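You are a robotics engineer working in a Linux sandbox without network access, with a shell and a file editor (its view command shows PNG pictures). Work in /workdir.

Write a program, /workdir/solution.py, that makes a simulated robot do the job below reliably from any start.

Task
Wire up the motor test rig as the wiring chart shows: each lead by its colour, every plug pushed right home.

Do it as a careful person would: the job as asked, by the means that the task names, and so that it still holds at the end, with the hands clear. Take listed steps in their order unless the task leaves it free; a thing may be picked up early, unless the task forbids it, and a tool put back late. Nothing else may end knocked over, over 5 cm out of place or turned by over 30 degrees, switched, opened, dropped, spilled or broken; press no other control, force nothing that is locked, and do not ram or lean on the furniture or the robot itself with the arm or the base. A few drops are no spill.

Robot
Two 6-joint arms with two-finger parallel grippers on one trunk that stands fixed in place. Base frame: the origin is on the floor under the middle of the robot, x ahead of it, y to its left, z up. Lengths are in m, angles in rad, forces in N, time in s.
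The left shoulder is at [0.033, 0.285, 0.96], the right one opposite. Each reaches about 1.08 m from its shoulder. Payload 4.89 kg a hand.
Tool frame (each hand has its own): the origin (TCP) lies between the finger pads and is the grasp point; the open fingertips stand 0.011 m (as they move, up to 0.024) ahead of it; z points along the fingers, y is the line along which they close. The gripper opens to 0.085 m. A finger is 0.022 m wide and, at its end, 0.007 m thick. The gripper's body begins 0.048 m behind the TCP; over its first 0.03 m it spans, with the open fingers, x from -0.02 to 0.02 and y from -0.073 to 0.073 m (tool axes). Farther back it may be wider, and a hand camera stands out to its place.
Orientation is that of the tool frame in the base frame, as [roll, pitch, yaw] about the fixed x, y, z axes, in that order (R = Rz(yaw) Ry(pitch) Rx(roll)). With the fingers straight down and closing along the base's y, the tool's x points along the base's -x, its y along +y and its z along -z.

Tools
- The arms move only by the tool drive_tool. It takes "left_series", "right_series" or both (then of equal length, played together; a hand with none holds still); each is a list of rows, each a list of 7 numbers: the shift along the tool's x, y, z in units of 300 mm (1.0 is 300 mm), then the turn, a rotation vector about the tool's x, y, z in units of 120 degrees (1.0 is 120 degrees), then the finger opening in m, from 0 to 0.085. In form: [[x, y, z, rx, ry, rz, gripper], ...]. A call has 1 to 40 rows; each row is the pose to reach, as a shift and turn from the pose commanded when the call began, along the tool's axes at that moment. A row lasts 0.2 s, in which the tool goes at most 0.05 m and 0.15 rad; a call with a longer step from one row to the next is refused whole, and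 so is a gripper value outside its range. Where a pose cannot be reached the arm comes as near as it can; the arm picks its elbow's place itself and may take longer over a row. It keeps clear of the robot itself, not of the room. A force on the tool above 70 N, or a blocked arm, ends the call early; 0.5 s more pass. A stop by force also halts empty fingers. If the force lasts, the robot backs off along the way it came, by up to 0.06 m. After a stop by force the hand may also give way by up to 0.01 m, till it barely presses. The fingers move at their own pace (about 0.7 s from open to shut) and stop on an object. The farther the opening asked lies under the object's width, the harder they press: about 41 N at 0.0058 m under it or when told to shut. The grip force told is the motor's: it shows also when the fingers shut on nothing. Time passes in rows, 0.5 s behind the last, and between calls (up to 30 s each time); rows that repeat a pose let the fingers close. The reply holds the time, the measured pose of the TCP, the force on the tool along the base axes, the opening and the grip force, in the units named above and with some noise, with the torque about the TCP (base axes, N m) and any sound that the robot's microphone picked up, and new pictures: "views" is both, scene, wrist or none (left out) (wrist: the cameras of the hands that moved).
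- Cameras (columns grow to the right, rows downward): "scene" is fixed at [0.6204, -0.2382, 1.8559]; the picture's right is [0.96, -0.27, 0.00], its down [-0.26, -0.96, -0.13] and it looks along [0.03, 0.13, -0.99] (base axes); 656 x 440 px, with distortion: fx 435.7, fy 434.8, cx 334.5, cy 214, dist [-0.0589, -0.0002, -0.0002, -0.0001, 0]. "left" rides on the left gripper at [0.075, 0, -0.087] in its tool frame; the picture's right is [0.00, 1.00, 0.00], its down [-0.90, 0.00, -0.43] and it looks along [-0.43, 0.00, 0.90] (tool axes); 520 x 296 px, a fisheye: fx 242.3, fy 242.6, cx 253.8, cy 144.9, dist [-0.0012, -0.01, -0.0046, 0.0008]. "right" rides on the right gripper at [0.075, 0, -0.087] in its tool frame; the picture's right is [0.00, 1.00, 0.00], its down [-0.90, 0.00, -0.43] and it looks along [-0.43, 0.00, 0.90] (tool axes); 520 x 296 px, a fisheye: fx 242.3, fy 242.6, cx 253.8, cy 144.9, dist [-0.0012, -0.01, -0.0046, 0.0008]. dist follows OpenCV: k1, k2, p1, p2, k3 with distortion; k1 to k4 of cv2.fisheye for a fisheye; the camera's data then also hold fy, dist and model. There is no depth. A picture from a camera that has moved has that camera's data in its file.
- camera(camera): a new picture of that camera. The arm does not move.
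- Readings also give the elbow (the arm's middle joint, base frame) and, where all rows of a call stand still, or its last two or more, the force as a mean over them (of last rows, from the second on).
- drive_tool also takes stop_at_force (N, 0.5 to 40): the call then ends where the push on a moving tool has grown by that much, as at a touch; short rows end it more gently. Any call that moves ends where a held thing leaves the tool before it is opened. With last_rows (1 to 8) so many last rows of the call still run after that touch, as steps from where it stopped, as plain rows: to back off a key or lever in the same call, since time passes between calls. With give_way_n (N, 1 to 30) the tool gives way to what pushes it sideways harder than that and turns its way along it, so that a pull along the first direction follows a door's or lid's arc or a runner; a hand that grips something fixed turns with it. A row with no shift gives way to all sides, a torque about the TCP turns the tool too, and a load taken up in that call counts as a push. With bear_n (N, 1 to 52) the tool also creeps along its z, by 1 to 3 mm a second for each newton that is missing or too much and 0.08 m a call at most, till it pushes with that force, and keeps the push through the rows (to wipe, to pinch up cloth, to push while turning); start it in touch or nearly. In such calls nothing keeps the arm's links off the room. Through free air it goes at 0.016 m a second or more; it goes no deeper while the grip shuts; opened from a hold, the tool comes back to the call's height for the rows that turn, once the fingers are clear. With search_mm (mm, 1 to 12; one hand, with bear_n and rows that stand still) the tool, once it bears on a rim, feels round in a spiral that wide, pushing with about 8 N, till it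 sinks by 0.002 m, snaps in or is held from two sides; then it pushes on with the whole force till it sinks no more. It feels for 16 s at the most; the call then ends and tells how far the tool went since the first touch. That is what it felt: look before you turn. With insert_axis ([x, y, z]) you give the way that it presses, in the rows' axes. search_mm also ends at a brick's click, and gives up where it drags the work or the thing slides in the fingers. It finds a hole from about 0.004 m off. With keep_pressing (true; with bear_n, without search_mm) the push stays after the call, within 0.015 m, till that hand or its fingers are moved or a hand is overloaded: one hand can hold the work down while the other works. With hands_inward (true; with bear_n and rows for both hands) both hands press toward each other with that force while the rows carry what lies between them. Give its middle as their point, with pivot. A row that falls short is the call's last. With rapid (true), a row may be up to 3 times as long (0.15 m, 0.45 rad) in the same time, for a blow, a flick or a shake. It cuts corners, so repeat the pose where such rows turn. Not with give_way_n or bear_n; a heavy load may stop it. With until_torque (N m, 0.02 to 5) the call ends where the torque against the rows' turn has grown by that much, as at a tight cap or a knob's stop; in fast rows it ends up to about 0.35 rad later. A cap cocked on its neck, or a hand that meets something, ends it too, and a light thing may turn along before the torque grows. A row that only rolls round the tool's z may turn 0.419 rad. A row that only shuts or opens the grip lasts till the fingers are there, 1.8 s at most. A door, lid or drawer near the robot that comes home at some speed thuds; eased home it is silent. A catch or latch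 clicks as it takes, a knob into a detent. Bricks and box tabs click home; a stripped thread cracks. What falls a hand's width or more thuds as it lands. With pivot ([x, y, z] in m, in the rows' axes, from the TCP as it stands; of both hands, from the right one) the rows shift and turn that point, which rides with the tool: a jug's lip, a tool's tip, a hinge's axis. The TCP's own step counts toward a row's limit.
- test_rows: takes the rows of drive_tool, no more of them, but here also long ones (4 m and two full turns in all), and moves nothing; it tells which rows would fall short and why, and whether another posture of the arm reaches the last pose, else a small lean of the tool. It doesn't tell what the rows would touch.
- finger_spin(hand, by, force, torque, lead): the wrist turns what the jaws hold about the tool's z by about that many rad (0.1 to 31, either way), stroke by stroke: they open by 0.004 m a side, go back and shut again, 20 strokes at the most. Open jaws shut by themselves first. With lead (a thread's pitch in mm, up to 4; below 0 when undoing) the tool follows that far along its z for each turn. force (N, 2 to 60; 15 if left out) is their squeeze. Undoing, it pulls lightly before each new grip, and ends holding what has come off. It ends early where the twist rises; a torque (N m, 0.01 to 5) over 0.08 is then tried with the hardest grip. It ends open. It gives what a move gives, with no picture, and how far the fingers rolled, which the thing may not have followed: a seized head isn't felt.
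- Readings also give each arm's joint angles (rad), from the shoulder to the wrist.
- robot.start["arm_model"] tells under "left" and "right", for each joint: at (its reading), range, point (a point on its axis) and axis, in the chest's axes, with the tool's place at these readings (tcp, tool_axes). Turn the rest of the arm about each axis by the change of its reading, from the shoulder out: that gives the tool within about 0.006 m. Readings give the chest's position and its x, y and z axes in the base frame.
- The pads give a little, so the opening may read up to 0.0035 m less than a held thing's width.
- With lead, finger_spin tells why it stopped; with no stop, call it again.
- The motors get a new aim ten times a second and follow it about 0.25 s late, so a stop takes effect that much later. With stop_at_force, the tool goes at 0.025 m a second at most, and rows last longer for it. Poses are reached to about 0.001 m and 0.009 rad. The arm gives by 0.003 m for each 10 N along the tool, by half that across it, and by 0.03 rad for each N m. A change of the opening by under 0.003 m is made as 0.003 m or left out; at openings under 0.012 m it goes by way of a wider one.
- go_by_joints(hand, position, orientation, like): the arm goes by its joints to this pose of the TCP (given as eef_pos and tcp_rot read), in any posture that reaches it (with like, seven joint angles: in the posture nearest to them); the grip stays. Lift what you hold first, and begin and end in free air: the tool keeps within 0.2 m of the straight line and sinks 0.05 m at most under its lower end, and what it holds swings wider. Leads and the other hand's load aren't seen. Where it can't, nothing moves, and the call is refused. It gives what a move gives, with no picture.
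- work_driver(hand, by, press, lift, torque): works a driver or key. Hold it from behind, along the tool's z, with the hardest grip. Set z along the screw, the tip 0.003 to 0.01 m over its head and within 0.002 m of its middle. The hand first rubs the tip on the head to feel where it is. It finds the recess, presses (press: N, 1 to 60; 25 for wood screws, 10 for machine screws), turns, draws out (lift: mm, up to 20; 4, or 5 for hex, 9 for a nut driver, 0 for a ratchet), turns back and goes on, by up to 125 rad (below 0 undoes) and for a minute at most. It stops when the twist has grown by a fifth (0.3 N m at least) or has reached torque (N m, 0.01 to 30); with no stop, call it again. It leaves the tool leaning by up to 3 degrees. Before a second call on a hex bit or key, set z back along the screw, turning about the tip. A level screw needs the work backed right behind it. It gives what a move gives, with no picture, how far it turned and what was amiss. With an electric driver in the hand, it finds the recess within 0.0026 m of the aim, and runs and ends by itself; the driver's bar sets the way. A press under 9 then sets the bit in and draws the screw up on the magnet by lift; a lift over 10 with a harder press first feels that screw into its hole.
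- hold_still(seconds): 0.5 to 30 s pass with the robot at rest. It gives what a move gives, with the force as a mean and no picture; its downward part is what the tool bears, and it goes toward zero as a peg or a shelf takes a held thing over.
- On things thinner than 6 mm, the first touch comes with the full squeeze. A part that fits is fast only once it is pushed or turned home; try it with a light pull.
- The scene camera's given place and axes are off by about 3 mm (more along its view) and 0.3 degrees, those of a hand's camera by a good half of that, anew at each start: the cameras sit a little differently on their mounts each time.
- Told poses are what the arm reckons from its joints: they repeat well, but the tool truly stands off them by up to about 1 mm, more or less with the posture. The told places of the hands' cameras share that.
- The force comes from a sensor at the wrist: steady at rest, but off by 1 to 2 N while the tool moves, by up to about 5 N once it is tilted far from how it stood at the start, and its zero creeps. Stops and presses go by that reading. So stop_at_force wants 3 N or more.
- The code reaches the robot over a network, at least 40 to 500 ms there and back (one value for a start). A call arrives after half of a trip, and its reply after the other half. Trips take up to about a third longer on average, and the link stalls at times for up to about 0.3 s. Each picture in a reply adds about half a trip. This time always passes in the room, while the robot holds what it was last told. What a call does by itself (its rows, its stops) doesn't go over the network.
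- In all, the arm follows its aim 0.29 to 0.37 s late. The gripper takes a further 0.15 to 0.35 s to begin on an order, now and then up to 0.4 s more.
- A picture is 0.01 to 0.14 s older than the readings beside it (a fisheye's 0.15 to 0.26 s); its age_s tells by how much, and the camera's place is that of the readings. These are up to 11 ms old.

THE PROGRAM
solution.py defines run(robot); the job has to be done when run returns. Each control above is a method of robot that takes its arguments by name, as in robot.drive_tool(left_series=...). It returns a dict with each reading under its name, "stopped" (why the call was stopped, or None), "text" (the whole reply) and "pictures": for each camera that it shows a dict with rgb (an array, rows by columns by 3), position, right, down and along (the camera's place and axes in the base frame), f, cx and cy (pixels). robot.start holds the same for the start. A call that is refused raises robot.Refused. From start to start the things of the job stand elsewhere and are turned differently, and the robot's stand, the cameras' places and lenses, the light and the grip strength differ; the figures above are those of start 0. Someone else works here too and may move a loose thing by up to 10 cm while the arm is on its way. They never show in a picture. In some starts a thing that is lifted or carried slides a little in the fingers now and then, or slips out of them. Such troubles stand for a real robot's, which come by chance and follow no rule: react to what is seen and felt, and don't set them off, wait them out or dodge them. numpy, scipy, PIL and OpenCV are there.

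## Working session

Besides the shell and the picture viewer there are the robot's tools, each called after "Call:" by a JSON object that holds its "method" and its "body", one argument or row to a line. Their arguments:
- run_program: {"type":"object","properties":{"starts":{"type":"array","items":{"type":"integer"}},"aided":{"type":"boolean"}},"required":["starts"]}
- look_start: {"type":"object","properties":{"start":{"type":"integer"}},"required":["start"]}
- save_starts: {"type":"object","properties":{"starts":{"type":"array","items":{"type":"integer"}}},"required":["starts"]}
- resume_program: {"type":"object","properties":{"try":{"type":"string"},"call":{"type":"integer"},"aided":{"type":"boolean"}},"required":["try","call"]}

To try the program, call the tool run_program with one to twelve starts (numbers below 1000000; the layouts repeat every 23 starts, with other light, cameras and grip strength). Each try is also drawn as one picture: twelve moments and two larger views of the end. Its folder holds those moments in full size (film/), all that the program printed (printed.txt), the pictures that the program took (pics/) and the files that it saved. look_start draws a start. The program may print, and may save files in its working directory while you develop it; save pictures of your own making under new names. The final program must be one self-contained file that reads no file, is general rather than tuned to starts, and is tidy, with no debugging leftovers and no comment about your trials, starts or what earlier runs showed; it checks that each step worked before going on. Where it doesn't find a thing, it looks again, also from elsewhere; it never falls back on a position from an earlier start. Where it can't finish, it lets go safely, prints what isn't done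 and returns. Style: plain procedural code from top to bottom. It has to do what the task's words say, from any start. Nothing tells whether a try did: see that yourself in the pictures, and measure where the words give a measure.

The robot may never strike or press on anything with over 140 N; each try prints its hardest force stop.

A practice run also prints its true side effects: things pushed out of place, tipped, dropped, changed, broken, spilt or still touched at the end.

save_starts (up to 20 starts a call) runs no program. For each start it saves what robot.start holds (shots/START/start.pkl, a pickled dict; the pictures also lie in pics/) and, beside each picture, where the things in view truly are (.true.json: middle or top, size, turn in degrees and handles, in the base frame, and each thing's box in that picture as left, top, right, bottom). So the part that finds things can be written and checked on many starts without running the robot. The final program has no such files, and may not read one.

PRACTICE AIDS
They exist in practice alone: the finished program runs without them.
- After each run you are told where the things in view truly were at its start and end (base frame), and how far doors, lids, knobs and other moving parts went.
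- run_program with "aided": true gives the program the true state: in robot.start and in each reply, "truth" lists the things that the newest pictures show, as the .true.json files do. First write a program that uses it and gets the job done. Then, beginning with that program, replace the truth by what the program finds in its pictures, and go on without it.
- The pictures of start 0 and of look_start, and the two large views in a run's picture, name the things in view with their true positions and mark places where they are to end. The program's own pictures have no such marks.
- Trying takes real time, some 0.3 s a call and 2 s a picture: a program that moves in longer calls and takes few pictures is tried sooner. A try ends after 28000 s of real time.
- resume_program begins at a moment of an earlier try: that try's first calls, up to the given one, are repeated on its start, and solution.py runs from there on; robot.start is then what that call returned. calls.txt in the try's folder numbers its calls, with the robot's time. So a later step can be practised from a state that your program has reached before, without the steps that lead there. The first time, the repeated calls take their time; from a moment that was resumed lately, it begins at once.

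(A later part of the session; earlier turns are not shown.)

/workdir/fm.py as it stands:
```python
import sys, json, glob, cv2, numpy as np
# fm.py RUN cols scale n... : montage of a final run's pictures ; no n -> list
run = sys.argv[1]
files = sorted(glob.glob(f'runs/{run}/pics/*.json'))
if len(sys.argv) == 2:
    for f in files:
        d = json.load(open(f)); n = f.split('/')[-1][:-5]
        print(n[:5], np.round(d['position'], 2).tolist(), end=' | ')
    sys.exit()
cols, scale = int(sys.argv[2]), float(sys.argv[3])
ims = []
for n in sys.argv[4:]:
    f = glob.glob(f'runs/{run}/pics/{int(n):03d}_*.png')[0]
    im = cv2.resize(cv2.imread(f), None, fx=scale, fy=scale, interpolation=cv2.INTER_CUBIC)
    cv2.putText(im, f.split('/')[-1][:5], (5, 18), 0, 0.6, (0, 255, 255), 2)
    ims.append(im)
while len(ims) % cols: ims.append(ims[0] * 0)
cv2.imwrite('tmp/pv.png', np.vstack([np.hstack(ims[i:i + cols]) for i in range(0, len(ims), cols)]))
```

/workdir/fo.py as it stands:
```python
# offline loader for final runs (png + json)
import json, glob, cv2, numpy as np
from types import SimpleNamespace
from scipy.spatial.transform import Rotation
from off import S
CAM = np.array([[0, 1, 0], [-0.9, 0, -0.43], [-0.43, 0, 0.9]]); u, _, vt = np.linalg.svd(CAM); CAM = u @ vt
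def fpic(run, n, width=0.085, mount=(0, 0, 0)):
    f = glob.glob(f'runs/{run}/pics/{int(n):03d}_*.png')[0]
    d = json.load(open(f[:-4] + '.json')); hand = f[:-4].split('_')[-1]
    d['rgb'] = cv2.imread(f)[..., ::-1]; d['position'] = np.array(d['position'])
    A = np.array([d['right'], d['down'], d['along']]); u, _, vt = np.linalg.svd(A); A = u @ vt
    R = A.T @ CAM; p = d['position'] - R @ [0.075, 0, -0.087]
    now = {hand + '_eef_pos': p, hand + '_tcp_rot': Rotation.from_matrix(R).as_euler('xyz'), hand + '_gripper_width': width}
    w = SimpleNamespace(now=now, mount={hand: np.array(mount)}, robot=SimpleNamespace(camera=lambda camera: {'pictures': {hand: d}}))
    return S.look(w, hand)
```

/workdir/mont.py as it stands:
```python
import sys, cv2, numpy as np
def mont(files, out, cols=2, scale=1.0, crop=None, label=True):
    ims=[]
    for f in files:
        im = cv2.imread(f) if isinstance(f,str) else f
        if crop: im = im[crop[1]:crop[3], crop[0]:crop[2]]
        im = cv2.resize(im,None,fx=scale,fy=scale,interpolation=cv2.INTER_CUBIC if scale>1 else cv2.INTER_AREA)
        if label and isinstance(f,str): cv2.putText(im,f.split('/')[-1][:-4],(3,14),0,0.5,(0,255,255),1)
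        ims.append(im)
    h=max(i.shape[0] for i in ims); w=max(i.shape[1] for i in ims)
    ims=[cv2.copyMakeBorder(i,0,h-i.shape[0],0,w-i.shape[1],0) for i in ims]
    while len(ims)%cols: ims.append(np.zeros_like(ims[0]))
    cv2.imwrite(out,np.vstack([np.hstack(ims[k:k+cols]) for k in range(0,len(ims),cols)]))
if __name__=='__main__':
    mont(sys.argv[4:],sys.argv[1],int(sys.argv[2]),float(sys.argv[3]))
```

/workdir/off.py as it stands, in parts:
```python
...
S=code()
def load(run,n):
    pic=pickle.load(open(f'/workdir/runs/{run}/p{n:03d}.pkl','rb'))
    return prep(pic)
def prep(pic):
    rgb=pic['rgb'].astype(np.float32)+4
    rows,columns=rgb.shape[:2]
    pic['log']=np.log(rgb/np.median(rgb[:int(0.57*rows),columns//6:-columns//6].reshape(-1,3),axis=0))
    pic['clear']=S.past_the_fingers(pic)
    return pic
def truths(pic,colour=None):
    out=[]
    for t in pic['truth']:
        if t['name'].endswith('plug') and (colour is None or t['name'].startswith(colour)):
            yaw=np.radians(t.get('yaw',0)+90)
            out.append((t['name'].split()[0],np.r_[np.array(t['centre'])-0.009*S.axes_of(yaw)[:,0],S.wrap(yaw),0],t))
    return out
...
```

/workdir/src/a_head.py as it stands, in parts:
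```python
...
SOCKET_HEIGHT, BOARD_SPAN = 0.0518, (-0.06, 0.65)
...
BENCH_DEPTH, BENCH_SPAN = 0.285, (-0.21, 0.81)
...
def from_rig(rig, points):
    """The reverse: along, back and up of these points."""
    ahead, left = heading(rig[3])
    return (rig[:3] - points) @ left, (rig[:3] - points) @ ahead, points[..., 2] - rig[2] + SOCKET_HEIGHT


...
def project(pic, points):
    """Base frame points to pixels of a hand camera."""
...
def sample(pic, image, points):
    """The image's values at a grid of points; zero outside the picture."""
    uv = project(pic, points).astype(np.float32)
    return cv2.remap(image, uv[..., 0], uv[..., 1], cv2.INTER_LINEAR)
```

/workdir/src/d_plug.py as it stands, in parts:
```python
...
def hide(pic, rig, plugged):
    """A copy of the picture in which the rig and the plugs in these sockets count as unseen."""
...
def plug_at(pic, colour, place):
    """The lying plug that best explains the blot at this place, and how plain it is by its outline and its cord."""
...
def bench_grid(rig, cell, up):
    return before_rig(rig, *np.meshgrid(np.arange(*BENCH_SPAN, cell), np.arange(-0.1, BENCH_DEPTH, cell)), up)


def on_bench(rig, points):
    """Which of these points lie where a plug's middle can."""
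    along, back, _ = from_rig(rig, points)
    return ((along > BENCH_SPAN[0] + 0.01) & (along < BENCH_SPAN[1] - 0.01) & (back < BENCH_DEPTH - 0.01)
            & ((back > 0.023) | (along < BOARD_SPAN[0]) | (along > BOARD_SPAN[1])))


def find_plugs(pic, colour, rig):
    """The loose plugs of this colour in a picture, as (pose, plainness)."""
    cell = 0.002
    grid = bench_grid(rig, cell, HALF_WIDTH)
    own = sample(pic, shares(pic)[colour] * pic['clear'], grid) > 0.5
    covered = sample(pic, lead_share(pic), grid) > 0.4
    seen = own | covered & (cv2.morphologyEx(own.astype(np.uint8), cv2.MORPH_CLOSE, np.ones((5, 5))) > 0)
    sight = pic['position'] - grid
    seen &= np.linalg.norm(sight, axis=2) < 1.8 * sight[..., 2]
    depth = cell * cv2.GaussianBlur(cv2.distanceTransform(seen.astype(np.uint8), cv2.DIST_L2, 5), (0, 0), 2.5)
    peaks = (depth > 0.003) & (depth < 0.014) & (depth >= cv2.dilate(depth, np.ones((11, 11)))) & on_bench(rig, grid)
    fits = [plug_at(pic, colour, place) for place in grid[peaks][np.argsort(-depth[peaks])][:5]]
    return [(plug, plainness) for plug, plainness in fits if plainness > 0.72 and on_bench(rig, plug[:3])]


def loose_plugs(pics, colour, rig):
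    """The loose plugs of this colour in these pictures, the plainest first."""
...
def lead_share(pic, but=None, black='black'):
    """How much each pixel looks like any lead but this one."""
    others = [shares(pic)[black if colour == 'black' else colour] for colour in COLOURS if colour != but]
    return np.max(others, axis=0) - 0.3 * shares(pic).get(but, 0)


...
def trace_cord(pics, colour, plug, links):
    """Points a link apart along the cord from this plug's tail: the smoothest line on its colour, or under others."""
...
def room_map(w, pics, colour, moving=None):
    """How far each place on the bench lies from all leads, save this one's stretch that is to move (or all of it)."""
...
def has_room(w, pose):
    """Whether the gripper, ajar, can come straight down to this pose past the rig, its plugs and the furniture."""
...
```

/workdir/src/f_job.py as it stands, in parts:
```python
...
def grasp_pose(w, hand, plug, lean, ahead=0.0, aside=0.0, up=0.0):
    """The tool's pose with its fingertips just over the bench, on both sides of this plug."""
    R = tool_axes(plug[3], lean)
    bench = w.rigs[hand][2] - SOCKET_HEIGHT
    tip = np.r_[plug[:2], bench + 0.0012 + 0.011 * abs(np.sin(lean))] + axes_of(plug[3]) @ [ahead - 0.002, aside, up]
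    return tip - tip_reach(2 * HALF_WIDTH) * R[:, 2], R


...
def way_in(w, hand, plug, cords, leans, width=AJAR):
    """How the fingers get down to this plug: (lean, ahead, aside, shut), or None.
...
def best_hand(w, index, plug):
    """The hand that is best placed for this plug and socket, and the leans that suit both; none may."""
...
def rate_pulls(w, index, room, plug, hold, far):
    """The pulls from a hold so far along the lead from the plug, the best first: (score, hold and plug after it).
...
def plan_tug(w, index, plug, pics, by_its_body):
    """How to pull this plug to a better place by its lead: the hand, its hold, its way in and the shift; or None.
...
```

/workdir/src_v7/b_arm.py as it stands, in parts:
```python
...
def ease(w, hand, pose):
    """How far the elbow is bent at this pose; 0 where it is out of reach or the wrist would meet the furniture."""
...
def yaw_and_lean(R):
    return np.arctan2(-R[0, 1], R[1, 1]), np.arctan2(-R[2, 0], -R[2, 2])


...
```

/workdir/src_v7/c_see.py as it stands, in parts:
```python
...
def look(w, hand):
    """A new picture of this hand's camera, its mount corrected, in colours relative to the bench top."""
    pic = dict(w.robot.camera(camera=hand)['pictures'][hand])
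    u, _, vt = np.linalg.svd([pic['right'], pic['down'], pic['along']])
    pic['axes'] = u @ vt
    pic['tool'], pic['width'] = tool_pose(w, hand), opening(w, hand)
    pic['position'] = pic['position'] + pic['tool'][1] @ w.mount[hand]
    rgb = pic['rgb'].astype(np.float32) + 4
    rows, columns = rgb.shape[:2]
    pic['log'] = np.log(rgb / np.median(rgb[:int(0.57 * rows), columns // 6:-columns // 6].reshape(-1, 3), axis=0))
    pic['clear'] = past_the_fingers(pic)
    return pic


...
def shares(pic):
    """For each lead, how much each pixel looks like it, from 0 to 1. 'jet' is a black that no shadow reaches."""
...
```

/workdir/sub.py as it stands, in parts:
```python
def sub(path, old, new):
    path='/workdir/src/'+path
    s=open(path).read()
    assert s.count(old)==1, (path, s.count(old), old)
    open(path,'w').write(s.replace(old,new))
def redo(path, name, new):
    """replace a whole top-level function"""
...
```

```bash
cd /workdir && python3 fm.py 020_start1009 3 1.0 546 549 554 569 570 573 580 585 592 && python3 - <<'EOF'
import json,glob,numpy as np,os
from fo import *
for n in (372,377,394,400,546,549,554,570,573,580,585):
    p=fpic('020_start1009',n); t,R=p['tool']; print(n,t.round(3),np.round(S.yaw_and_lean(R),2))
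EOF
awk '$1>=498 && $1<=545' runs/020_start1009/calls.txt | sed 's/ s drive_tool/d/; s/ s camera/CAM/' | tr '\n' ';'
```

```text
372 [ 0.66  -0.352  0.981] [-0.    0.05]
377 [ 0.726 -0.171  0.867] [0.36 0.  ]
394 [ 0.783 -0.191  0.956] [-0.02 -0.1 ]
400 [ 0.718 -0.123  0.867] [ 0.55 -0.  ]
546 [ 0.732 -0.254  1.011] [ 0.01 -0.1 ]
549 [ 0.769 -0.123  0.869] [0.73 0.61]
554 [ 0.725 -0.146  0.867] [0.13 0.01]
570 [ 0.66  -0.353  0.979] [-0.    0.05]
573 [ 0.766 -0.109  0.87 ] [0.54 0.45]
580 [ 0.768 -0.113  0.77 ] [0.59 0.45]
585 [0.802 0.045 0.814] [0.   0.45]
498 954.4d;499 957.7d;500 958.0CAM;501 960.3d;502 962.1d;503 964.8d;504 966.5d;505 968.6d;506 970.6d;507 973.1d;508 975.4d;509 977.4d;510 978.7d;511 981.1d;512 983.1d;513 985.0d;514 987.7d;515 988.0CAM;516 988.4CAM;517 992.1d;518 993.6d;519 993.8CAM;520 995.9d;521 998.6d;522 1000.2d;523 1002.1d;524 1004.4d;525 1007.5d;526 1007.7CAM;527 1009.8d;528 1012.6d;529 1026.7d;530 1026.9CAM;531 1030.7d;532 1039.7d;533 1043.8d;534 1045.2d;535 1047.1d;536 1049.2d;537 1049.4CAM;538 1053.7d;539 1055.1d;540 1055.3CAM;541 1057.4d;542 1057.7CAM;543 1060.0d;544 1060.2CAM;545 1064.7d;
```

View /workdir/tmp/pv.png

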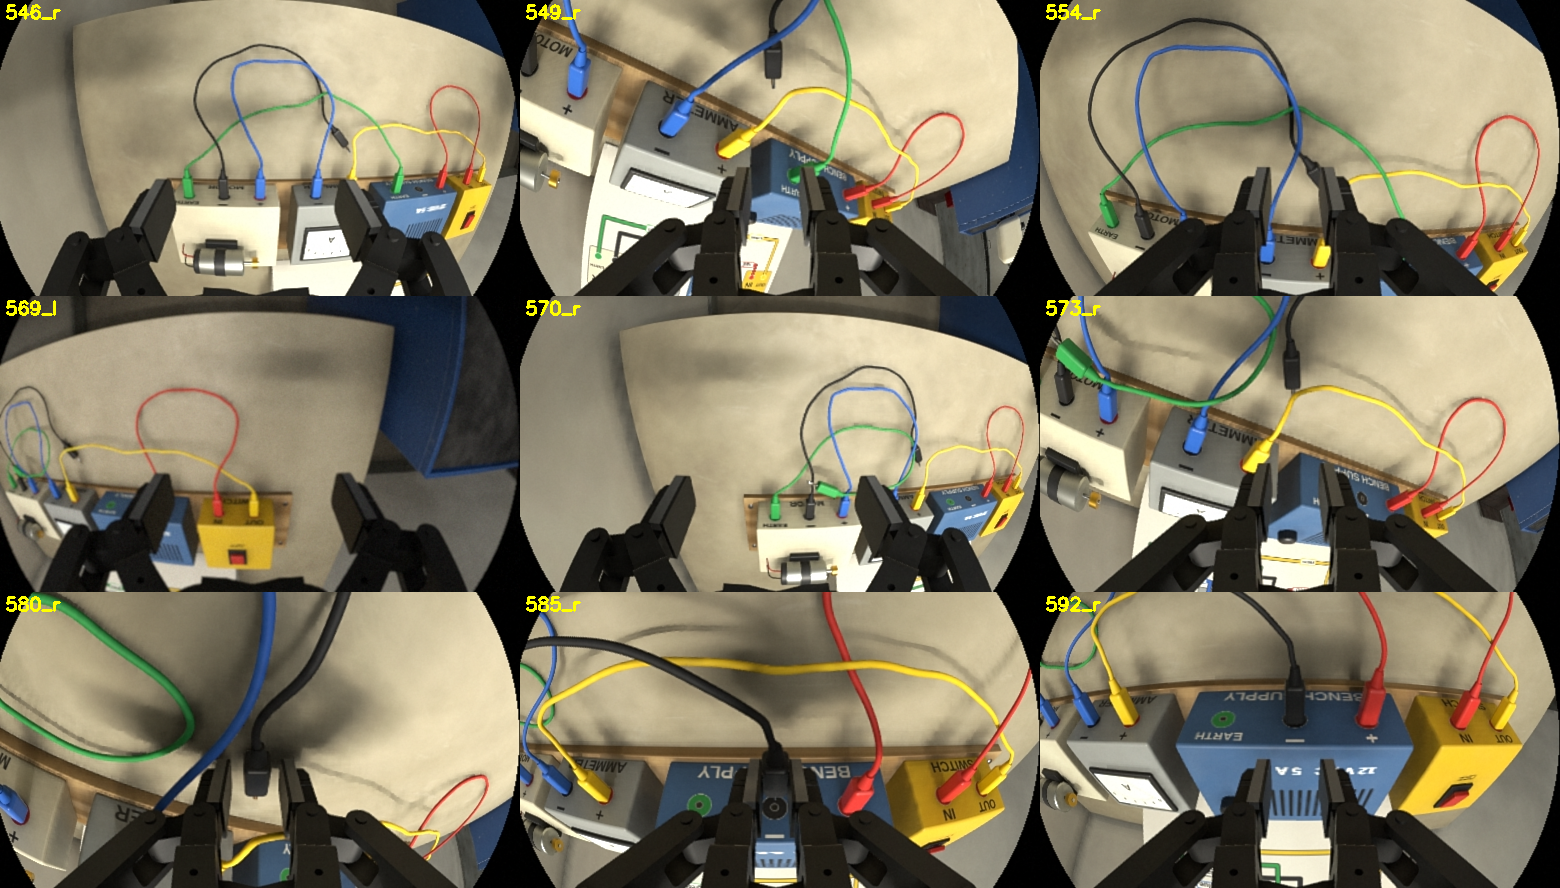

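```bash
cd /workdir && cat > fw.py <<'EOF'
import pickle, numpy as np
from collections import Counter
from types import SimpleNamespace
from off import S
WIRING=('yellow','red','red','black','green','yellow','blue','blue','black','green')
def world(rig, plugged, start=0):
    st=pickle.load(open(f'/workdir/shots/{start}/start.pkl','rb'))
    w=SimpleNamespace(robot=SimpleNamespace(start=st), now=st, rig=rig, rigs={h:rig for h in S.HANDS}, wiring=WIRING, plugged=set(plugged), tries=Counter(), held=None, sounds=set(), views={}, chance=np.random.default_rng(0))
    return w
S.note=lambda *a: print('   note',*a)
S.report=lambda *a: None
np.set_printoptions(suppress=True, precision=3, linewidth=200)
EOF
cat > t46.py <<'EOF'
from fo import *
from fw import *
run='020_start1009'
rig=np.array([0.861,0.2477,0.7935,0])
w=world(rig,set(range(10))-{4},20)
pics=[S.hide(fpic(run,n),rig,w.plugged) for n in (623,624)]
plug=S.loose_plugs(pics,'green',rig)[0]; print(plug)
hold=plug-[0,0,0,np.pi*np.sign(plug[3]),0]
for lean in S.CORD_LEANS:
    print(lean,[ (S.has_room(w,S.grasp_pose(w,h,hold,lean)), round(S.ease(w,h,S.grasp_pose(w,h,hold,lean)),2), S.way_in(w,h,hold,S.NO_CORDS,[lean])) for h in S.HANDS])
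print(S.best_hand(w,4,plug))
for t in range(3,9):
    w.tries[4]=t
    print(t,S.plan_tug(w,4,plug,pics,False))
print(len(S.trace_cord(pics,'green',plug,50)))
EOF
python3 t46.py; python3 fm.py 020_start1009 2 1.5 623 624 632 635 2>/dev/null || python3 fm.py 020_start1009 2 1.5 623 624 627 635
```

```text
[ 0.776 -0.302  0.749 -2.4    0.   ]
0.0 [(False, 0.0, None), (False, np.float64(1.44), None)]
0.25 [(False, 0.0, None), (False, np.float64(1.64), None)]
-0.25 [(False, 0.0, None), (False, np.float64(1.21), None)]
0.45 [(True, 0.0, None), (True, np.float64(1.76), (0.45, np.float64(0.0), np.float64(0.0), False))]
-0.45 [(False, 0.0, None), (False, np.float64(0.98), None)]
0.6 [(True, 0.0, None), (True, np.float64(1.84), (0.6, np.float64(0.0), np.float64(0.0), False))]
-0.6 [(False, 0.0, None), (False, np.float64(0.77), None)]
('right', [])
3 None
4 None
5 None
6 None
7 None
8 None
51
```

View /workdir/tmp/pv.png

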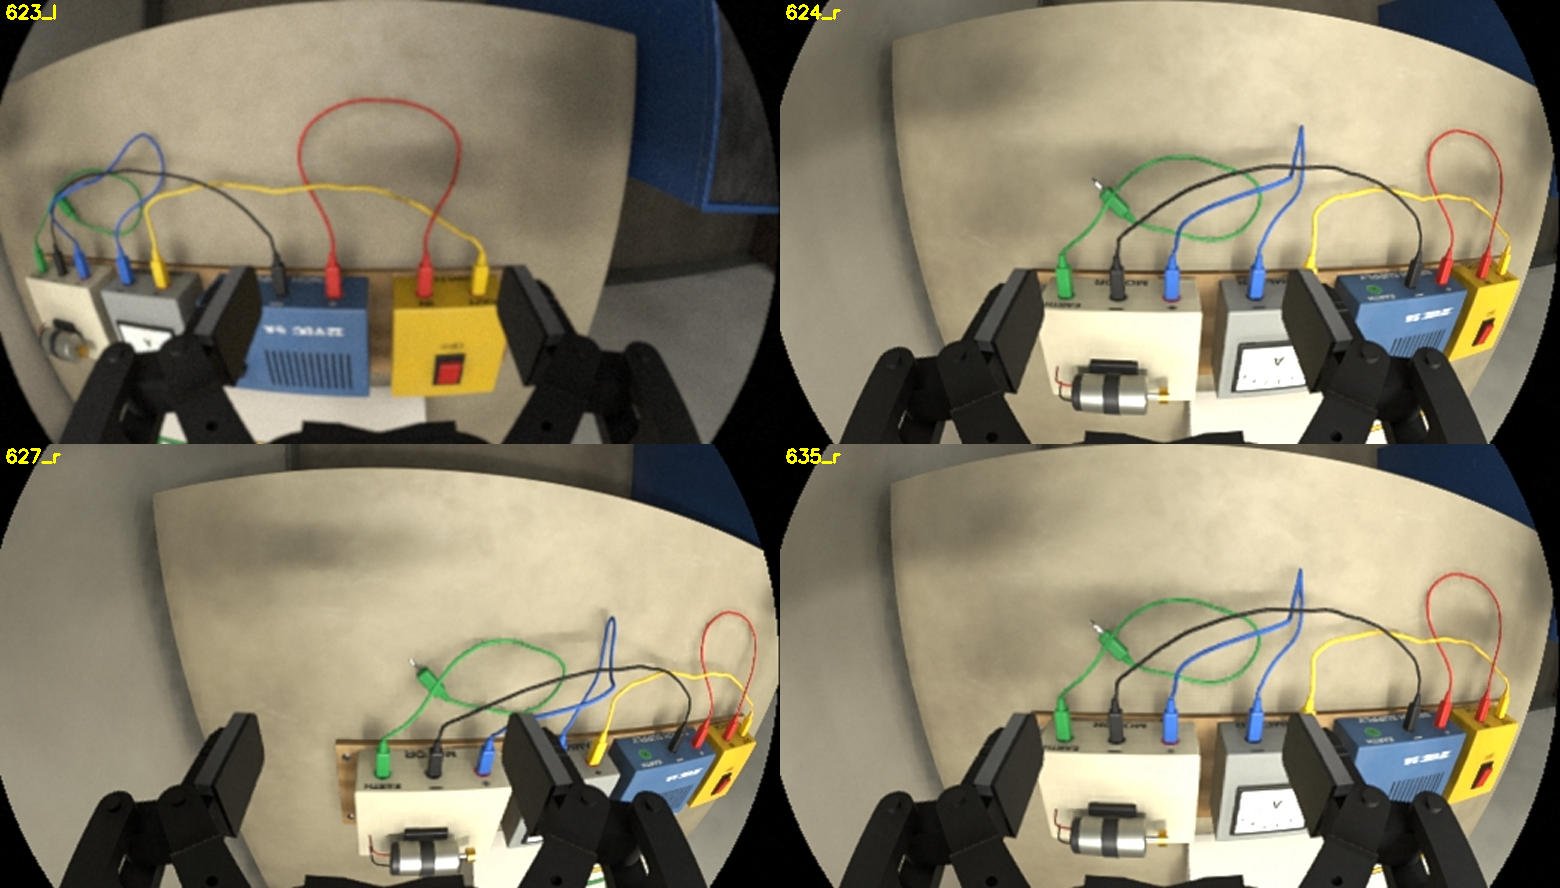

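```bash
cd /workdir && cat >> t46.py <<'EOF'
w.tries[4]=8
cord=S.trace_cord(pics,'green',plug,50)
room=S.room_map(w,pics,'green',np.r_[np.linspace(2*plug[:3]-cord[0],cord[0],8),cord])
for k in range(3,len(cord)-2,2):
    x,y,_=cord[k-2]-cord[k+2]
    hold=np.r_[cord[k,:2],plug[2],np.arctan(y/(x+1e-9)),0]
    o=S.rate_pulls(w,4,room,plug,hold,0.031+k*S.LINK)
    way=S.way_in(w,'right',hold,S.NO_CORDS,S.CORD_LEANS,S.NARROW)
    print(k,np.round(S.from_rig(rig,hold[:3])[:2],3),round(hold[3],2),S.on_bench(rig,cord[k]),len(o),way and way[0], o and np.round(S.from_rig(rig,o[0][1][:3])[:2],3))
EOF
python3 t46.py | tail -24
```

```text
51
3 [0.514 0.057] 1.3 True 11 None [0.459 0.152]
5 [0.505 0.055] 1.37 True 11 None [0.406 0.154]
7 [0.495 0.053] 1.33 True 10 None [0.44  0.148]
9 [0.485 0.05 ] 1.3 True 12 None [0.415 0.171]
11 [0.476 0.048] 1.3 True 11 None [0.439 0.183]
13 [0.466 0.045] 1.33 True 10 None [0.43 0.18]
15 [0.456 0.043] 1.43 True 8 None [0.386 0.164]
17 [0.446 0.042] -1.52 True 7 None [0.39  0.099]
19 [0.436 0.044] -1.37 True 6 None [0.381 0.139]
21 [0.427 0.046] -1.21 True 3 None [0.39  0.181]
23 [0.418 0.051] -0.96 True 1 None [0.361 0.107]
25 [0.41  0.057] -0.78 True 0 None []
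27 [0.404 0.065] -0.59 True 0 None []
29 [0.399 0.074] -0.37 True 0 0.45 []
31 [0.397 0.083] -0.12 True 0 0.0 []
33 [0.397 0.093] 0.23 True 0 0.0 []
35 [0.401 0.102] 0.54 True 0 0.0 []
37 [0.407 0.11 ] 0.82 True 0 0.0 []
39 [0.415 0.116] 1.13 True 0 0.0 []
41 [0.425 0.119] 1.32 True 0 0.0 []
43 [0.435 0.121] 1.29 True 0 0.0 []
45 [0.444 0.124] 1.22 True 0 0.0 []
47 [0.454 0.128] 1.22 True 0 0.0 []
```

```bash
cd /workdir && python3 fm.py 020_start1009 3 1.0 17 42 66 90 115 142
```

```text
(no output)
```

View /workdir/tmp/pv.png

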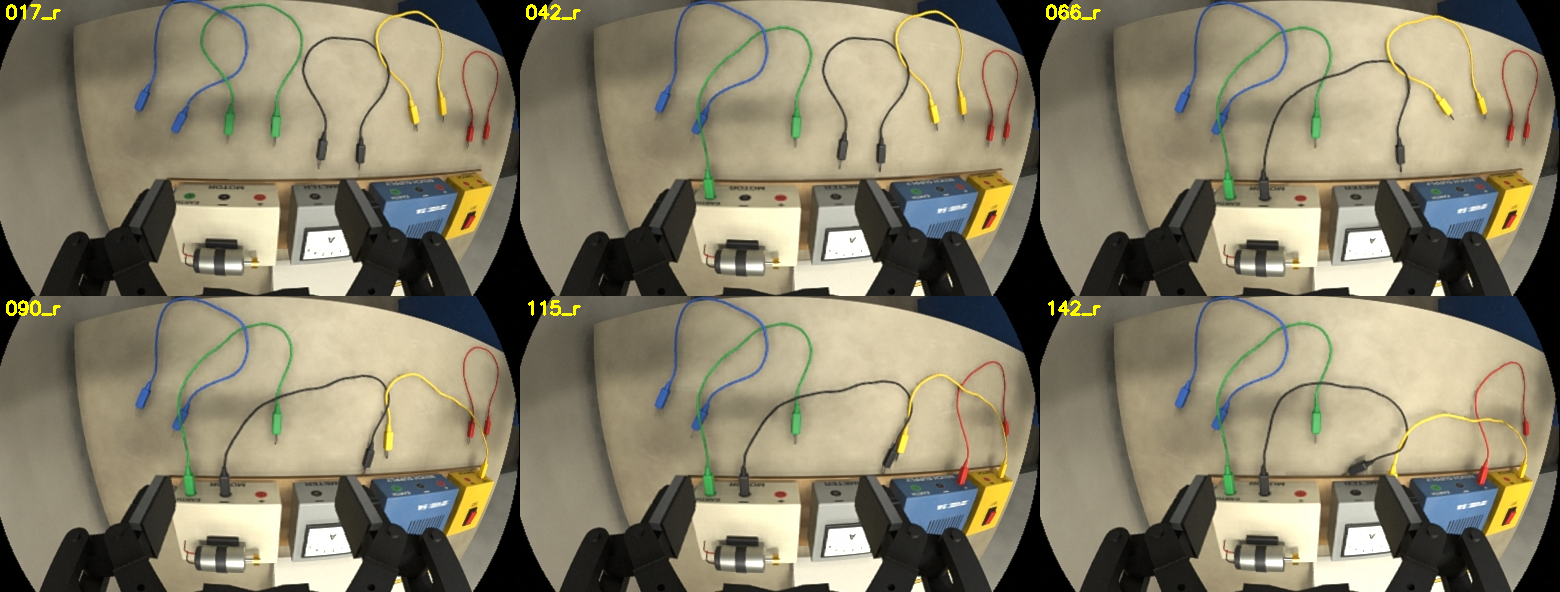

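```bash
cd /workdir && nproc && grep -h "ROUND" runs/01[59]_*/log.txt | grep -v "missing set()" | wc -l; grep -h "ROUND" runs/01[59]_*/log.txt | wc -l; grep "ROUND" runs/01[259]_*/log.txt | grep -v "missing set()" | sed 's/tries.*//; s/runs\///; s/log.txt:ROUND//' | awk '{printf "%s; ", $0}' | cut -c1-3500; echo; cat > t47.py <<'EOF'
# all candidates near the base board in survey pictures, with truth
import glob, pickle, sys, numpy as np, cv2
from off import *
from multiprocessing import Pool
def cands(f):
    pic=pickle.load(open(f,'rb'))
    if pic['width']<0.08 or pic.get('rigs') is None or len(pic['rigs'])<2 or not pic['truth'] or S.yaw_and_lean(pic['tool'][1])[1]>0.2: return []
    rig=pic['rig']; pic=S.hide(prep(pic),rig,pic['plugged']); out=[]
    for colour in S.COLOURS:
        cell=0.002; grid=S.bench_grid(rig,cell,S.HALF_WIDTH)
        own = S.sample(pic, S.shares(pic)[colour] * pic['clear'], grid) > 0.5
        covered = S.sample(pic, S.lead_share(pic), grid) > 0.4
        seen = own | covered & (cv2.morphologyEx(own.astype(np.uint8), cv2.MORPH_CLOSE, np.ones((5, 5))) > 0)
        sight = pic['position'] - grid
        seen &= np.linalg.norm(sight, axis=2) < 1.8 * sight[..., 2]
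        depth = cell * cv2.GaussianBlur(cv2.distanceTransform(seen.astype(np.uint8), cv2.DIST_L2, 5), (0, 0), 2.5)
        back=S.from_rig(rig,grid)[1]
        peaks = (depth > 0.003) & (depth < 0.014) & (depth >= cv2.dilate(depth, np.ones((11, 11)))) & (back>0.008)&(back<0.032)
        T=[t[1] for t in truths(pic,colour) if t[1][2]<0.775]
        for place in grid[peaks]:
            plug,pl=S.plug_at(pic,colour,place)
            d=min([np.linalg.norm((t[:3]-plug[:3])[:2]) for t in T]+[9])
            out.append((f,colour,S.from_rig(rig,place)[1],S.from_rig(rig,plug[:3])[1],pl,d))
    return out
if __name__=='__main__':
    fs=sorted(glob.glob('runs/01[2-9]_*/p*.pkl'))
    print(len(fs))
    with Pool(4) as p: R=sum(p.map(cands,fs,20),[])
    pickle.dump(R,open('tmp/t47.pkl','wb'))
EOF
time OMP_NUM_THREADS=1 python3 t47.py
```

```text
2
40
294
012_start123/ 4 missing {8} ; 012_start123/ 7 missing {9} ; 012_start123/ 14 missing {8} ; 012_start124/ 2 missing {6} ; 012_start124/ 3 missing {6} ; 012_start124/ 4 missing {6} ; 012_start124/ 5 missing {6} ; 012_start124/ 6 missing {6} ; 012_start124/ 7 missing {6} ; 012_start124/ 8 missing {6} ; 012_start124/ 9 missing {6, 7} ; 012_start124/ 10 missing {6, 7} ; 012_start124/ 11 missing {6, 7} ; 012_start124/ 12 missing {6, 7} ; 012_start124/ 13 missing {6, 7} ; 012_start124/ 14 missing {6, 7} ; 012_start124/ 15 missing {6, 7} ; 012_start124/ 16 missing {6, 7} ; 012_start124/ 17 missing {6, 7} ; 012_start124/ 18 missing {6, 7} ; 012_start124/ 19 missing {6, 7} ; 012_start124/ 20 missing {6} ; 012_start128/ 3 missing {2} ; 012_start128/ 5 missing {2} ; 012_start133/ 11 missing {6} ; 012_start135/ 3 missing {6} ; 012_start135/ 4 missing {6} ; 012_start135/ 6 missing {6} ; 012_start135/ 7 missing {6} ; 012_start135/ 18 missing {3}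 ; 012_start135/ 21 missing {3} ; 012_start135/ 24 missing {3} ; 015_start151/ 8 missing {2} ; 015_start155/ 12 missing {8} ; 015_start155/ 13 missing {8} ; 015_start155/ 14 missing {8} ; 015_start156/ 3 missing {6} ; 015_start156/ 8 missing {8} ; 015_start156/ 9 missing {8} ; 015_start156/ 10 missing {8} ; 015_start156/ 11 missing {8} ; 015_start156/ 12 missing {8} ; 015_start156/ 13 missing {8} ; 015_start156/ 14 missing {8} ; 015_start156/ 15 missing {8} ; 015_start156/ 16 missing {8} ; 015_start156/ 17 missing {8} ; 015_start156/ 18 missing {8} ; 015_start156/ 19 missing {8} ; 015_start156/ 20 missing {8} ; 015_start156/ 21 missing {8} ; 015_start156/ 22 missing {8} ; 015_start156/ 23 missing {8} ; 015_start156/ 24 missing {8} ; 015_start156/ 25 missing {8} ; 015_start156/ 26 missing {8} ; 015_start156/ 27 missing {8} ; 015_start156/ 28 missing {8} ; 015_start156/ 29 missing {8} ; 019_start161/ 3 missing {6, 7} ; 019_start161/ 4 missing {6, 7} ; 019_start161/ 5 missing {6, 7} ; 019_start161/ 6 missing {6, 7} ; 019_start161/ 7 missing {6, 7} ; 019_start161/ 8 missing {6} ; 019_start161/ 9 missing {6} ; 019_start166/ 4 missing {6} ; 019_start166/ 7 missing {6} ; 019_start166/ 11 missing {6} ; 019_start179/ 3 missing {6} ; 019_start179/ 6 missing {6} ; 019_start179/ 11 missing {6} ; 

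3619
real	1m36.650s
user	3m3.972s
sys	0m5.686s
```

```bash
cd /workdir && python3 - <<'EOF'
import pickle,numpy as np
R=pickle.load(open('tmp/t47.pkl','rb'))
print(len(R))
R=[r for r in R if r[4]>0.68]
for lo,hi in ((-1,0.014),(0.014,0.017),(0.017,0.02),(0.02,0.023),(0.023,0.03),(0.03,1)):
    Q=[r for r in R if lo<r[3]<=hi]
    g=sorted(round(r[4],2) for r in Q if r[5]<0.008); b=[r for r in Q if r[5]>=0.008]
    print(lo,hi,'true',len(g),np.array(g)[::max(1,len(g)//15)],'false',len(b),sorted([(round(float(r[4]),2),r[1][:3]) for r in b])[-12:])
EOF
grep -A12 "ROUND 3" runs/019_start161/log.txt | head -3; python3 brief.py 'runs/019_*' 2>/dev/null || python3 brief.py '019_*'
```

```text
468
-1 0.014 true 9 [1.05 1.05 1.05 1.05 1.05 1.05 1.06 1.06 1.07] false 23 [(0.74, 'bla'), (0.74, 'bla'), (0.74, 'bla'), (0.75, 'bla'), (0.75, 'bla'), (0.76, 'bla'), (0.77, 'bla'), (0.78, 'bla'), (0.83, 'bla'), (0.84, 'yel'), (0.88, 'bla'), (0.91, 'bla')]
0.014 0.017 true 0 [] false 28 [(0.73, 'bla'), (0.74, 'bla'), (0.74, 'bla'), (0.75, 'bla'), (0.75, 'bla'), (0.75, 'bla'), (0.76, 'bla'), (0.76, 'bla'), (0.77, 'bla'), (0.77, 'bla'), (0.78, 'bla'), (0.78, 'bla')]
0.017 0.02 true 15 [1.03 1.03 1.03 1.04 1.04 1.04 1.04 1.04 1.04 1.04 1.04 1.04 1.04 1.04
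 1.07] false 11 [(0.68, 'bla'), (0.69, 'bla'), (0.69, 'bla'), (0.7, 'bla'), (0.7, 'bla'), (0.71, 'bla'), (0.73, 'bla'), (0.73, 'bla'), (0.74, 'bla'), (0.78, 'bla'), (0.8, 'bla')]
0.02 0.023 true 14 [1.03 1.03 1.04 1.04 1.04 1.04 1.04 1.04 1.04 1.04 1.04 1.05 1.06 1.06] false 19 [(0.72, 'bla'), (0.72, 'bla'), (0.72, 'bla'), (0.74, 'bla'), (0.74, 'bla'), (0.75, 'bla'), (0.75, 'bla'), (0.76, 'bla'), (0.76, 'bla'), (0.76, 'bla'), (0.78, 'bla'), (0.79, 'bla')]
0.023 0.03 true 60 [0.9  0.92 0.93 0.93 0.94 0.95 0.95 0.96 1.03 1.04 1.04 1.05 1.05 1.05
 1.06] false 3 [(0.74, 'bla'), (0.75, 'bla'), (0.77, 'bla')]
0.03 1 true 10 [0.83 0.86 1.01 1.03 1.04 1.04 1.04 1.04 1.05 1.05] false 3 [(0.7, 'bla'), (0.72, 'bla'), (0.74, 'bla')]
ROUND 3 missing {6, 7} tries {8: 1, 5: 1, 3: 1}
socket 0 yellow [0.761 0.002 0.747 0.738 0.   ]
      c69 t131.6 l [ 0.754 -0.003  0.866] e[-0.9 -0.1 -1.7] r[ 9. -2.  2.] F[ 0. -0.  0.] w0.0264 r [ 0.532 -0.454  1.07 ] e[ 0.4 -1.  -0.3] r[-1. -2.  1.] F[-0.  0.  0.] w0.0848 
```

```bash
cd /workdir && cp -r src src_tmp_v7 && rm -rf src_tmp_v7 && python3 - <<'EOF'
from sub import *
redo('src/d_plug.py','on_bench','''def off_rig(rig, points):
    """How far these points lie before the rig's face, or beside its base board."""
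    along, back, _ = from_rig(rig, points)
    return np.max([back, BOARD_SPAN[0] + 0.012 - along, along - BOARD_SPAN[1] + 0.012], axis=0)


def on_bench(rig, points):
    """Which of these points lie where a plug's middle can."""
    along, back, _ = from_rig(rig, points)
    return ((along > BENCH_SPAN[0] + 0.01) & (along < BENCH_SPAN[1] - 0.01) & (back < BENCH_DEPTH - 0.01)
            & (off_rig(rig, points) > 0.01))
''')
sub('src/d_plug.py','''    """The loose plugs of this colour in a picture, as (pose, plainness)."""''','''    """The loose plugs of this colour in a picture, as (pose, plainness). In the rig's shadow they must be plainer."""''')
sub('src/d_plug.py','''[:5]]
    return [(plug, plainness) for plug, plainness in fits if plainness > 0.72 and on_bench(rig, plug[:3])]''','''[:7]]
    return [(plug, plainness) for plug, plainness in fits
            if plainness > np.interp(off_rig(rig, plug[:3]), [0.01, 0.032], [0.92, 0.72]) and on_bench(rig, plug[:3])]''')
EOF
cat > t48.py <<'EOF'
# misses and ghosts of loose_plugs over survey pairs; argv[1] = source dir
import glob, pickle, sys, types, numpy as np
import off
src=''.join(open(f).read() for f in sorted(glob.glob(f'/workdir/{sys.argv[1]}/[a-y]_*.py')))
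S=types.ModuleType('S'); exec(compile(src,'S','exec'),S.__dict__); off.S=S
from multiprocessing import Pool
def survey(f):
    pic=pickle.load(open(f,'rb'))
    ok= not(pic['width']<0.08 or len(pic['rigs'])<2 or not pic['truth'] or S.yaw_and_lean(pic['tool'][1])[1]>0.2)
    return pic if ok else None
def job(f):
    a=survey(f)
    if a is None or a['hand']!='left': return []
    g=f[:-7]+f'{int(f[-7:-4])+1:03d}.pkl'
    try: b=survey(g)
    except Exception: return []
    if b is None: return []
    rig=a['rig']; pics=[S.hide(off.prep(p),rig,p['plugged']) for p in (a,b)]; out=[]
    W=('yellow','red','red','black','green','yellow','blue','blue','black','green')
    for colour in S.COLOURS:
        n=sum(W[i]==colour for i in range(10) if i not in a['plugged'])
        if not n: continue
        T=[t[1] for p in (a,b) for t in off.truths(p,colour) if t[1][2]<0.78]
        F=S.loose_plugs(pics,colour,rig)[:n]
        d=[min([np.linalg.norm((t[:3]-p[:3])[:2]) for t in T]+[9]) for p in F]
        out.append((f[5:],colour,n,sum(x<0.01 for x in d),sum(x>=0.01 for x in d)))
    return out
if __name__=='__main__':
    fs=sorted(glob.glob('runs/01[259]_*/p*.pkl'))
    with Pool(2) as p: R=sum(p.map(job,fs,20),[])
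    print(sys.argv[1],'wanted',sum(r[2] for r in R),'found',sum(r[3] for r in R),'ghosts',sum(r[4] for r in R))
    print([(r[0],r[1]) for r in R if r[4]])
    print([(r[0][4:-4].replace('start',''),r[1][:3]) for r in R if r[3]<r[2] and '156' not in r[0]])
EOF
export OMP_NUM_THREADS=1; (time python3 t48.py src_v7; time python3 t48.py src) > tmp/t48.txt 2>&1; cat tmp/t48.txt
```

```text
src_v7 wanted 2437 found 2340 ghosts 8
[('012_start122/p067.pkl', 'black'), ('012_start122/p123.pkl', 'black'), ('012_start123/p054.pkl', 'black'), ('012_start123/p060.pkl', 'black'), ('012_start123/p064.pkl', 'black'), ('012_start123/p068.pkl', 'black'), ('012_start123/p074.pkl', 'black')]
[('122/p067', 'bla'), ('122/p123', 'bla'), ('123/p015', 'bla'), ('123/p021', 'bla'), ('123/p027', 'bla'), ('123/p030', 'bla'), ('123/p034', 'bla'), ('123/p042', 'bla'), ('123/p042', 'gre'), ('123/p048', 'bla'), ('123/p054', 'bla'), ('123/p060', 'bla'), ('123/p064', 'bla'), ('123/p068', 'bla'), ('123/p074', 'bla'), ('123/p078', 'bla'), ('123/p082', 'bla'), ('123/p084', 'bla'), ('123/p087', 'bla'), ('124/p021', 'blu'), ('124/p027', 'blu'), ('124/p033', 'blu'), ('124/p039', 'blu'), ('124/p045', 'blu'), ('124/p051', 'blu'), ('124/p054', 'blu'), ('124/p060', 'blu'), ('124/p062', 'blu'), ('124/p064', 'blu'), ('124/p069', 'blu'), ('124/p071', 'blu'), ('124/p073', 'blu'), ('124/p078', 'blu'), ('124/p080', 'blu'), ('124/p082', 'blu'), ('124/p087', 'blu'), ('124/p089', 'blu'), ('124/p091', 'blu'), ('128/p024', 'red'), ('128/p033', 'red'), ('133/p066', 'blu'), ('151/p054', 'red'), ('155/p109', 'bla'), ('155/p111', 'bla'), ('155/p113', 'bla'), ('161/p024', 'blu'), ('161/p030', 'blu'), ('161/p036', 'blu'), ('161/p042', 'blu'), ('161/p048', 'blu'), ('161/p054', 'blu'), ('161/p060', 'blu'), ('166/p030', 'blu'), ('166/p046',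 'blu'), ('166/p067', 'blu'), ('179/p024', 'blu'), ('179/p039', 'blu'), ('179/p066', 'blu')]

real	3m58.447s
user	7m49.043s
sys	0m1.651s
src wanted 2437 found 2340 ghosts 8
[('012_start122/p067.pkl', 'black'), ('012_start122/p123.pkl', 'black'), ('012_start123/p054.pkl', 'black'), ('012_start123/p060.pkl', 'black'), ('012_start123/p064.pkl', 'black'), ('012_start123/p068.pkl', 'black'), ('012_start123/p074.pkl', 'black')]
[('122/p067', 'bla'), ('122/p123', 'bla'), ('123/p015', 'bla'), ('123/p021', 'bla'), ('123/p027', 'bla'), ('123/p030', 'bla'), ('123/p034', 'bla'), ('123/p042', 'bla'), ('123/p042', 'gre'), ('123/p048', 'bla'), ('123/p054', 'bla'), ('123/p060', 'bla'), ('123/p064', 'bla'), ('123/p068', 'bla'), ('123/p074', 'bla'), ('123/p078', 'bla'), ('123/p082', 'bla'), ('123/p084', 'bla'), ('123/p087', 'bla'), ('124/p021', 'blu'), ('124/p027', 'blu'), ('124/p033', 'blu'), ('124/p039', 'blu'), ('124/p045', 'blu'), ('124/p051', 'blu'), ('124/p054', 'blu'), ('124/p060', 'blu'), ('124/p062', 'blu'), ('124/p064', 'blu'), ('124/p069', 'blu'), ('124/p071', 'blu'), ('124/p073', 'blu'), ('124/p078', 'blu'), ('124/p080', 'blu'), ('124/p082', 'blu'), ('124/p087', 'blu'), ('124/p089', 'blu'), ('124/p091', 'blu'), ('128/p024', 'red'), ('128/p033', 'red'), ('133/p066', 'blu'), ('151/p054', 'red'), ('155/p109', 'bla'), ('155/p111', 'bla'), ('155/p113', 'bla'), ('161/p024', 'blu'), ('161/p030', 'blu'), ('161/p036', 'blu'), ('161/p042', 'blu'), ('161/p048', 'blu'), ('161/p054', 'blu'), ('161/p060', 'blu'), ('166/p030', 'blu'), ('166/p046', 'blu'), ('166/p067', 'blu'), ('179/p024', 'blu'), ('179/p039', 'blu'), ('179/p066', 'blu')]

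real	3m58.679s
user	7m49.125s
sys	0m1.824sTraceback (most recent call last):
  File "<stdin>", line 2, in <module>
  File "/workdir/sub.py", line 10, in redo
    s=open(path).read()
      ~~~~^^^^^^
FileNotFoundError: [Errno 2] No such file or directory: '/workdir/src/src/d_plug.py'
```

```bash
cd /workdir && cat sub.py && python3 - <<'EOF'
from sub import *
redo('d_plug.py','on_bench','''def off_rig(rig, points):
    """How far these points lie before the rig's face, or beside its base board."""
    along, back, _ = from_rig(rig, points)
    return np.max([back, BOARD_SPAN[0] + 0.012 - along, along - BOARD_SPAN[1] + 0.012], axis=0)


def on_bench(rig, points):
    """Which of these points lie where a plug's middle can."""
    along, back, _ = from_rig(rig, points)
    return ((along > BENCH_SPAN[0] + 0.01) & (along < BENCH_SPAN[1] - 0.01) & (back < BENCH_DEPTH - 0.01)
            & (off_rig(rig, points) > 0.01))
''')
sub('d_plug.py','''    """The loose plugs of this colour in a picture, as (pose, plainness)."""''','''    """The loose plugs of this colour in a picture, as (pose, plainness). In the rig's shadow they must be plainer."""''')
sub('d_plug.py','''[:5]]
    return [(plug, plainness) for plug, plainness in fits if plainness > 0.72 and on_bench(rig, plug[:3])]''','''[:7]]
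    return [(plug, plainness) for plug, plainness in fits
            if plainness > np.interp(off_rig(rig, plug[:3]), [0.01, 0.032], [0.92, 0.72]) and on_bench(rig, plug[:3])]''')
EOF
diff -r src src_v7 | head -50; export OMP_NUM_THREADS=1; time python3 t48.py src
```

```text
def sub(path, old, new):
    path='/workdir/src/'+path
    s=open(path).read()
    assert s.count(old)==1, (path, s.count(old), old)
    open(path,'w').write(s.replace(old,new))
def redo(path, name, new):
    """replace a whole top-level function"""
    import re
    path='/workdir/src/'+path
    s=open(path).read()
    m=re.search(r'^def '+name+r'\(.*?(?=^def |^# ---|\Z)', s, re.S|re.M)
    assert m, name
    open(path,'w').write(s[:m.start()]+(new.strip('\n')+'\n\n\n' if new.strip() else '')+s[m.end():])
diff -r src/d_plug.py src_v7/d_plug.py
95,100d94
< def off_rig(rig, points):
<     """How far these points lie before the rig's face, or beside its base board."""
<     along, back, _ = from_rig(rig, points)
<     return np.max([back, BOARD_SPAN[0] + 0.012 - along, along - BOARD_SPAN[1] + 0.012], axis=0)
< 
< 
105c99
<             & (off_rig(rig, points) > 0.01))
---
>             & ((back > 0.023) | (along < BOARD_SPAN[0]) | (along > BOARD_SPAN[1])))
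109c103
<     """The loose plugs of this colour in a picture, as (pose, plainness). In the rig's shadow they must be plainer."""
---
>     """The loose plugs of this colour in a picture, as (pose, plainness)."""
119,121c113,114
<     fits = [plug_at(pic, colour, place) for place in grid[peaks][np.argsort(-depth[peaks])][:7]]
<     return [(plug, plainness) for plug, plainness in fits
<             if plainness > np.interp(off_rig(rig, plug[:3]), [0.01, 0.032], [0.92, 0.72]) and on_bench(rig, plug[:3])]
---
>     fits = [plug_at(pic, colour, place) for place in grid[peaks][np.argsort(-depth[peaks])][:5]]
>     return [(plug, plainness) for plug, plainness in fits if plainness > 0.72 and on_bench(rig, plug[:3])]
src wanted 2437 found 2340 ghosts 9
[('012_start122/p067.pkl', 'black'), ('012_start122/p123.pkl', 'black'), ('012_start123/p054.pkl', 'black'), ('012_start123/p060.pkl', 'black'), ('012_start123/p064.pkl', 'black'), ('012_start123/p068.pkl', 'black'), ('012_start123/p074.pkl', 'black')]
[('122/p067', 'bla'), ('122/p123', 'bla'), ('123/p015', 'bla'), ('123/p021', 'bla'), ('123/p027', 'bla'), ('123/p030', 'bla'), ('123/p034', 'bla'), ('123/p042', 'bla'), ('123/p042', 'gre'), ('123/p048', 'bla'), ('123/p054', 'bla'), ('123/p060', 'bla'), ('123/p064', 'bla'), ('123/p068', 'bla'), ('123/p074', 'bla'), ('123/p078', 'bla'), ('123/p082', 'bla'), ('123/p084', 'bla'), ('123/p087', 'bla'), ('124/p021', 'blu'), ('124/p027', 'blu'), ('124/p033', 'blu'), ('124/p039', 'blu'), ('124/p045', 'blu'), ('124/p051', 'blu'), ('124/p054', 'blu'), ('124/p060', 'blu'), ('124/p062', 'blu'), ('124/p064', 'blu'), ('124/p069', 'blu'), ('124/p071', 'blu'), ('124/p073', 'blu'), ('124/p078', 'blu'), ('124/p080', 'blu'), ('124/p082', 'blu'), ('124/p087', 'blu'), ('124/p089', 'blu'), ('124/p091', 'blu'),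 ('128/p024', 'red'), ('128/p033', 'red'), ('133/p066', 'blu'), ('151/p054', 'red'), ('155/p109', 'bla'), ('155/p111', 'bla'), ('155/p113', 'bla'), ('161/p024', 'blu'), ('161/p030', 'blu'), ('161/p036', 'blu'), ('161/p042', 'blu'), ('161/p048', 'blu'), ('161/p054', 'blu'), ('161/p060', 'blu'), ('166/p030', 'blu'), ('166/p046', 'blu'), ('166/p067', 'blu'), ('179/p024', 'blu'), ('179/p039', 'blu'), ('179/p066', 'blu')]
real	4m20.793s
user	8m31.749s
sys	0m2.108s
```

```bash
cd /workdir && cat pv.py && python3 - <<'EOF'
import pickle,cv2,numpy as np
from off import *
ims=[]
for run,n,c in (('019_start161',25,'blue'),('019_start161',55,'blue'),('019_start166',31,'blue'),('019_start179',25,'blue'),('012_start124',22,'blue'),('012_start123',16,'black'),('012_start128',24,'red'),('015_start151',54,'red'),('015_start155',110,'black')):
    p=load(run,n); im=p['rgb'][...,::-1].copy()
    T=[t for k in (n-1,n,n+1) for t in truths(load(run,k),c)] if 0 else truths(p,c)
    for t in T:
        if t[1][2]<0.785:
            uv=S.project(p,t[1][:3]).round().astype(int); cv2.circle(im,tuple(map(int,uv)),16,(255,0,255),1)
            print(run,n,np.round(S.from_rig(p['rig'],t[1][:3]),3),round(t[1][3],2),t[2].get('tilt'))
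    cv2.putText(im,f'{run[9:]} {n}',(5,18),0,0.6,(0,255,255),2); ims.append(im)
cv2.imwrite('tmp/pv.png',np.vstack([np.hstack(ims[i:i+3]) for i in (0,3,6)]))
EOF
```

```text
import sys, pickle, cv2, numpy as np
from mont import mont
def load(run, n):
    return pickle.load(open(f'/workdir/runs/{run}/p{n:03d}.pkl','rb'))
if __name__=='__main__':
    run=sys.argv[1]; cols=int(sys.argv[2]); sc=float(sys.argv[3])
    ims=[]
    for n in sys.argv[4:]:
        im=load(run,int(n))['rgb'][...,::-1].copy()
        cv2.putText(im,n,(3,14),0,0.5,(0,255,255),1); ims.append(im)
    mont(ims,'/workdir/tmp/pv.png',cols,sc)
019_start161 25 [0.631 0.144 0.007] -0.35 90
019_start161 25 [0.647 0.147 0.007] -0.26 90
019_start161 55 [0.629 0.143 0.007] -0.47 90
019_start161 55 [0.647 0.147 0.007] -0.26 90
019_start166 31 [0.676 0.047 0.006] 0.28 90
019_start166 31 [0.745 0.027 0.006] 0.28 90
019_start179 25 [0.687 0.062 0.006] 0.68 90
019_start179 25 [0.743 0.017 0.006] 0.68 90
012_start124 22 [0.631 0.098 0.007] 0.35 90
012_start124 22 [0.698 0.075 0.007] 0.35 90
012_start123 16 [0.319 0.086 0.007] 0.63 88
012_start123 16 [0.335 0.073 0.007] 0.26 90
012_start128 24 [-0.172  0.029  0.007] 0.05 90
012_start128 24 [-0.1    0.025  0.007] 0.05 90
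015_start151 54 [-0.172  0.029  0.007] 0.05 90
015_start151 54 [-0.1    0.025  0.007] 0.05 90
```

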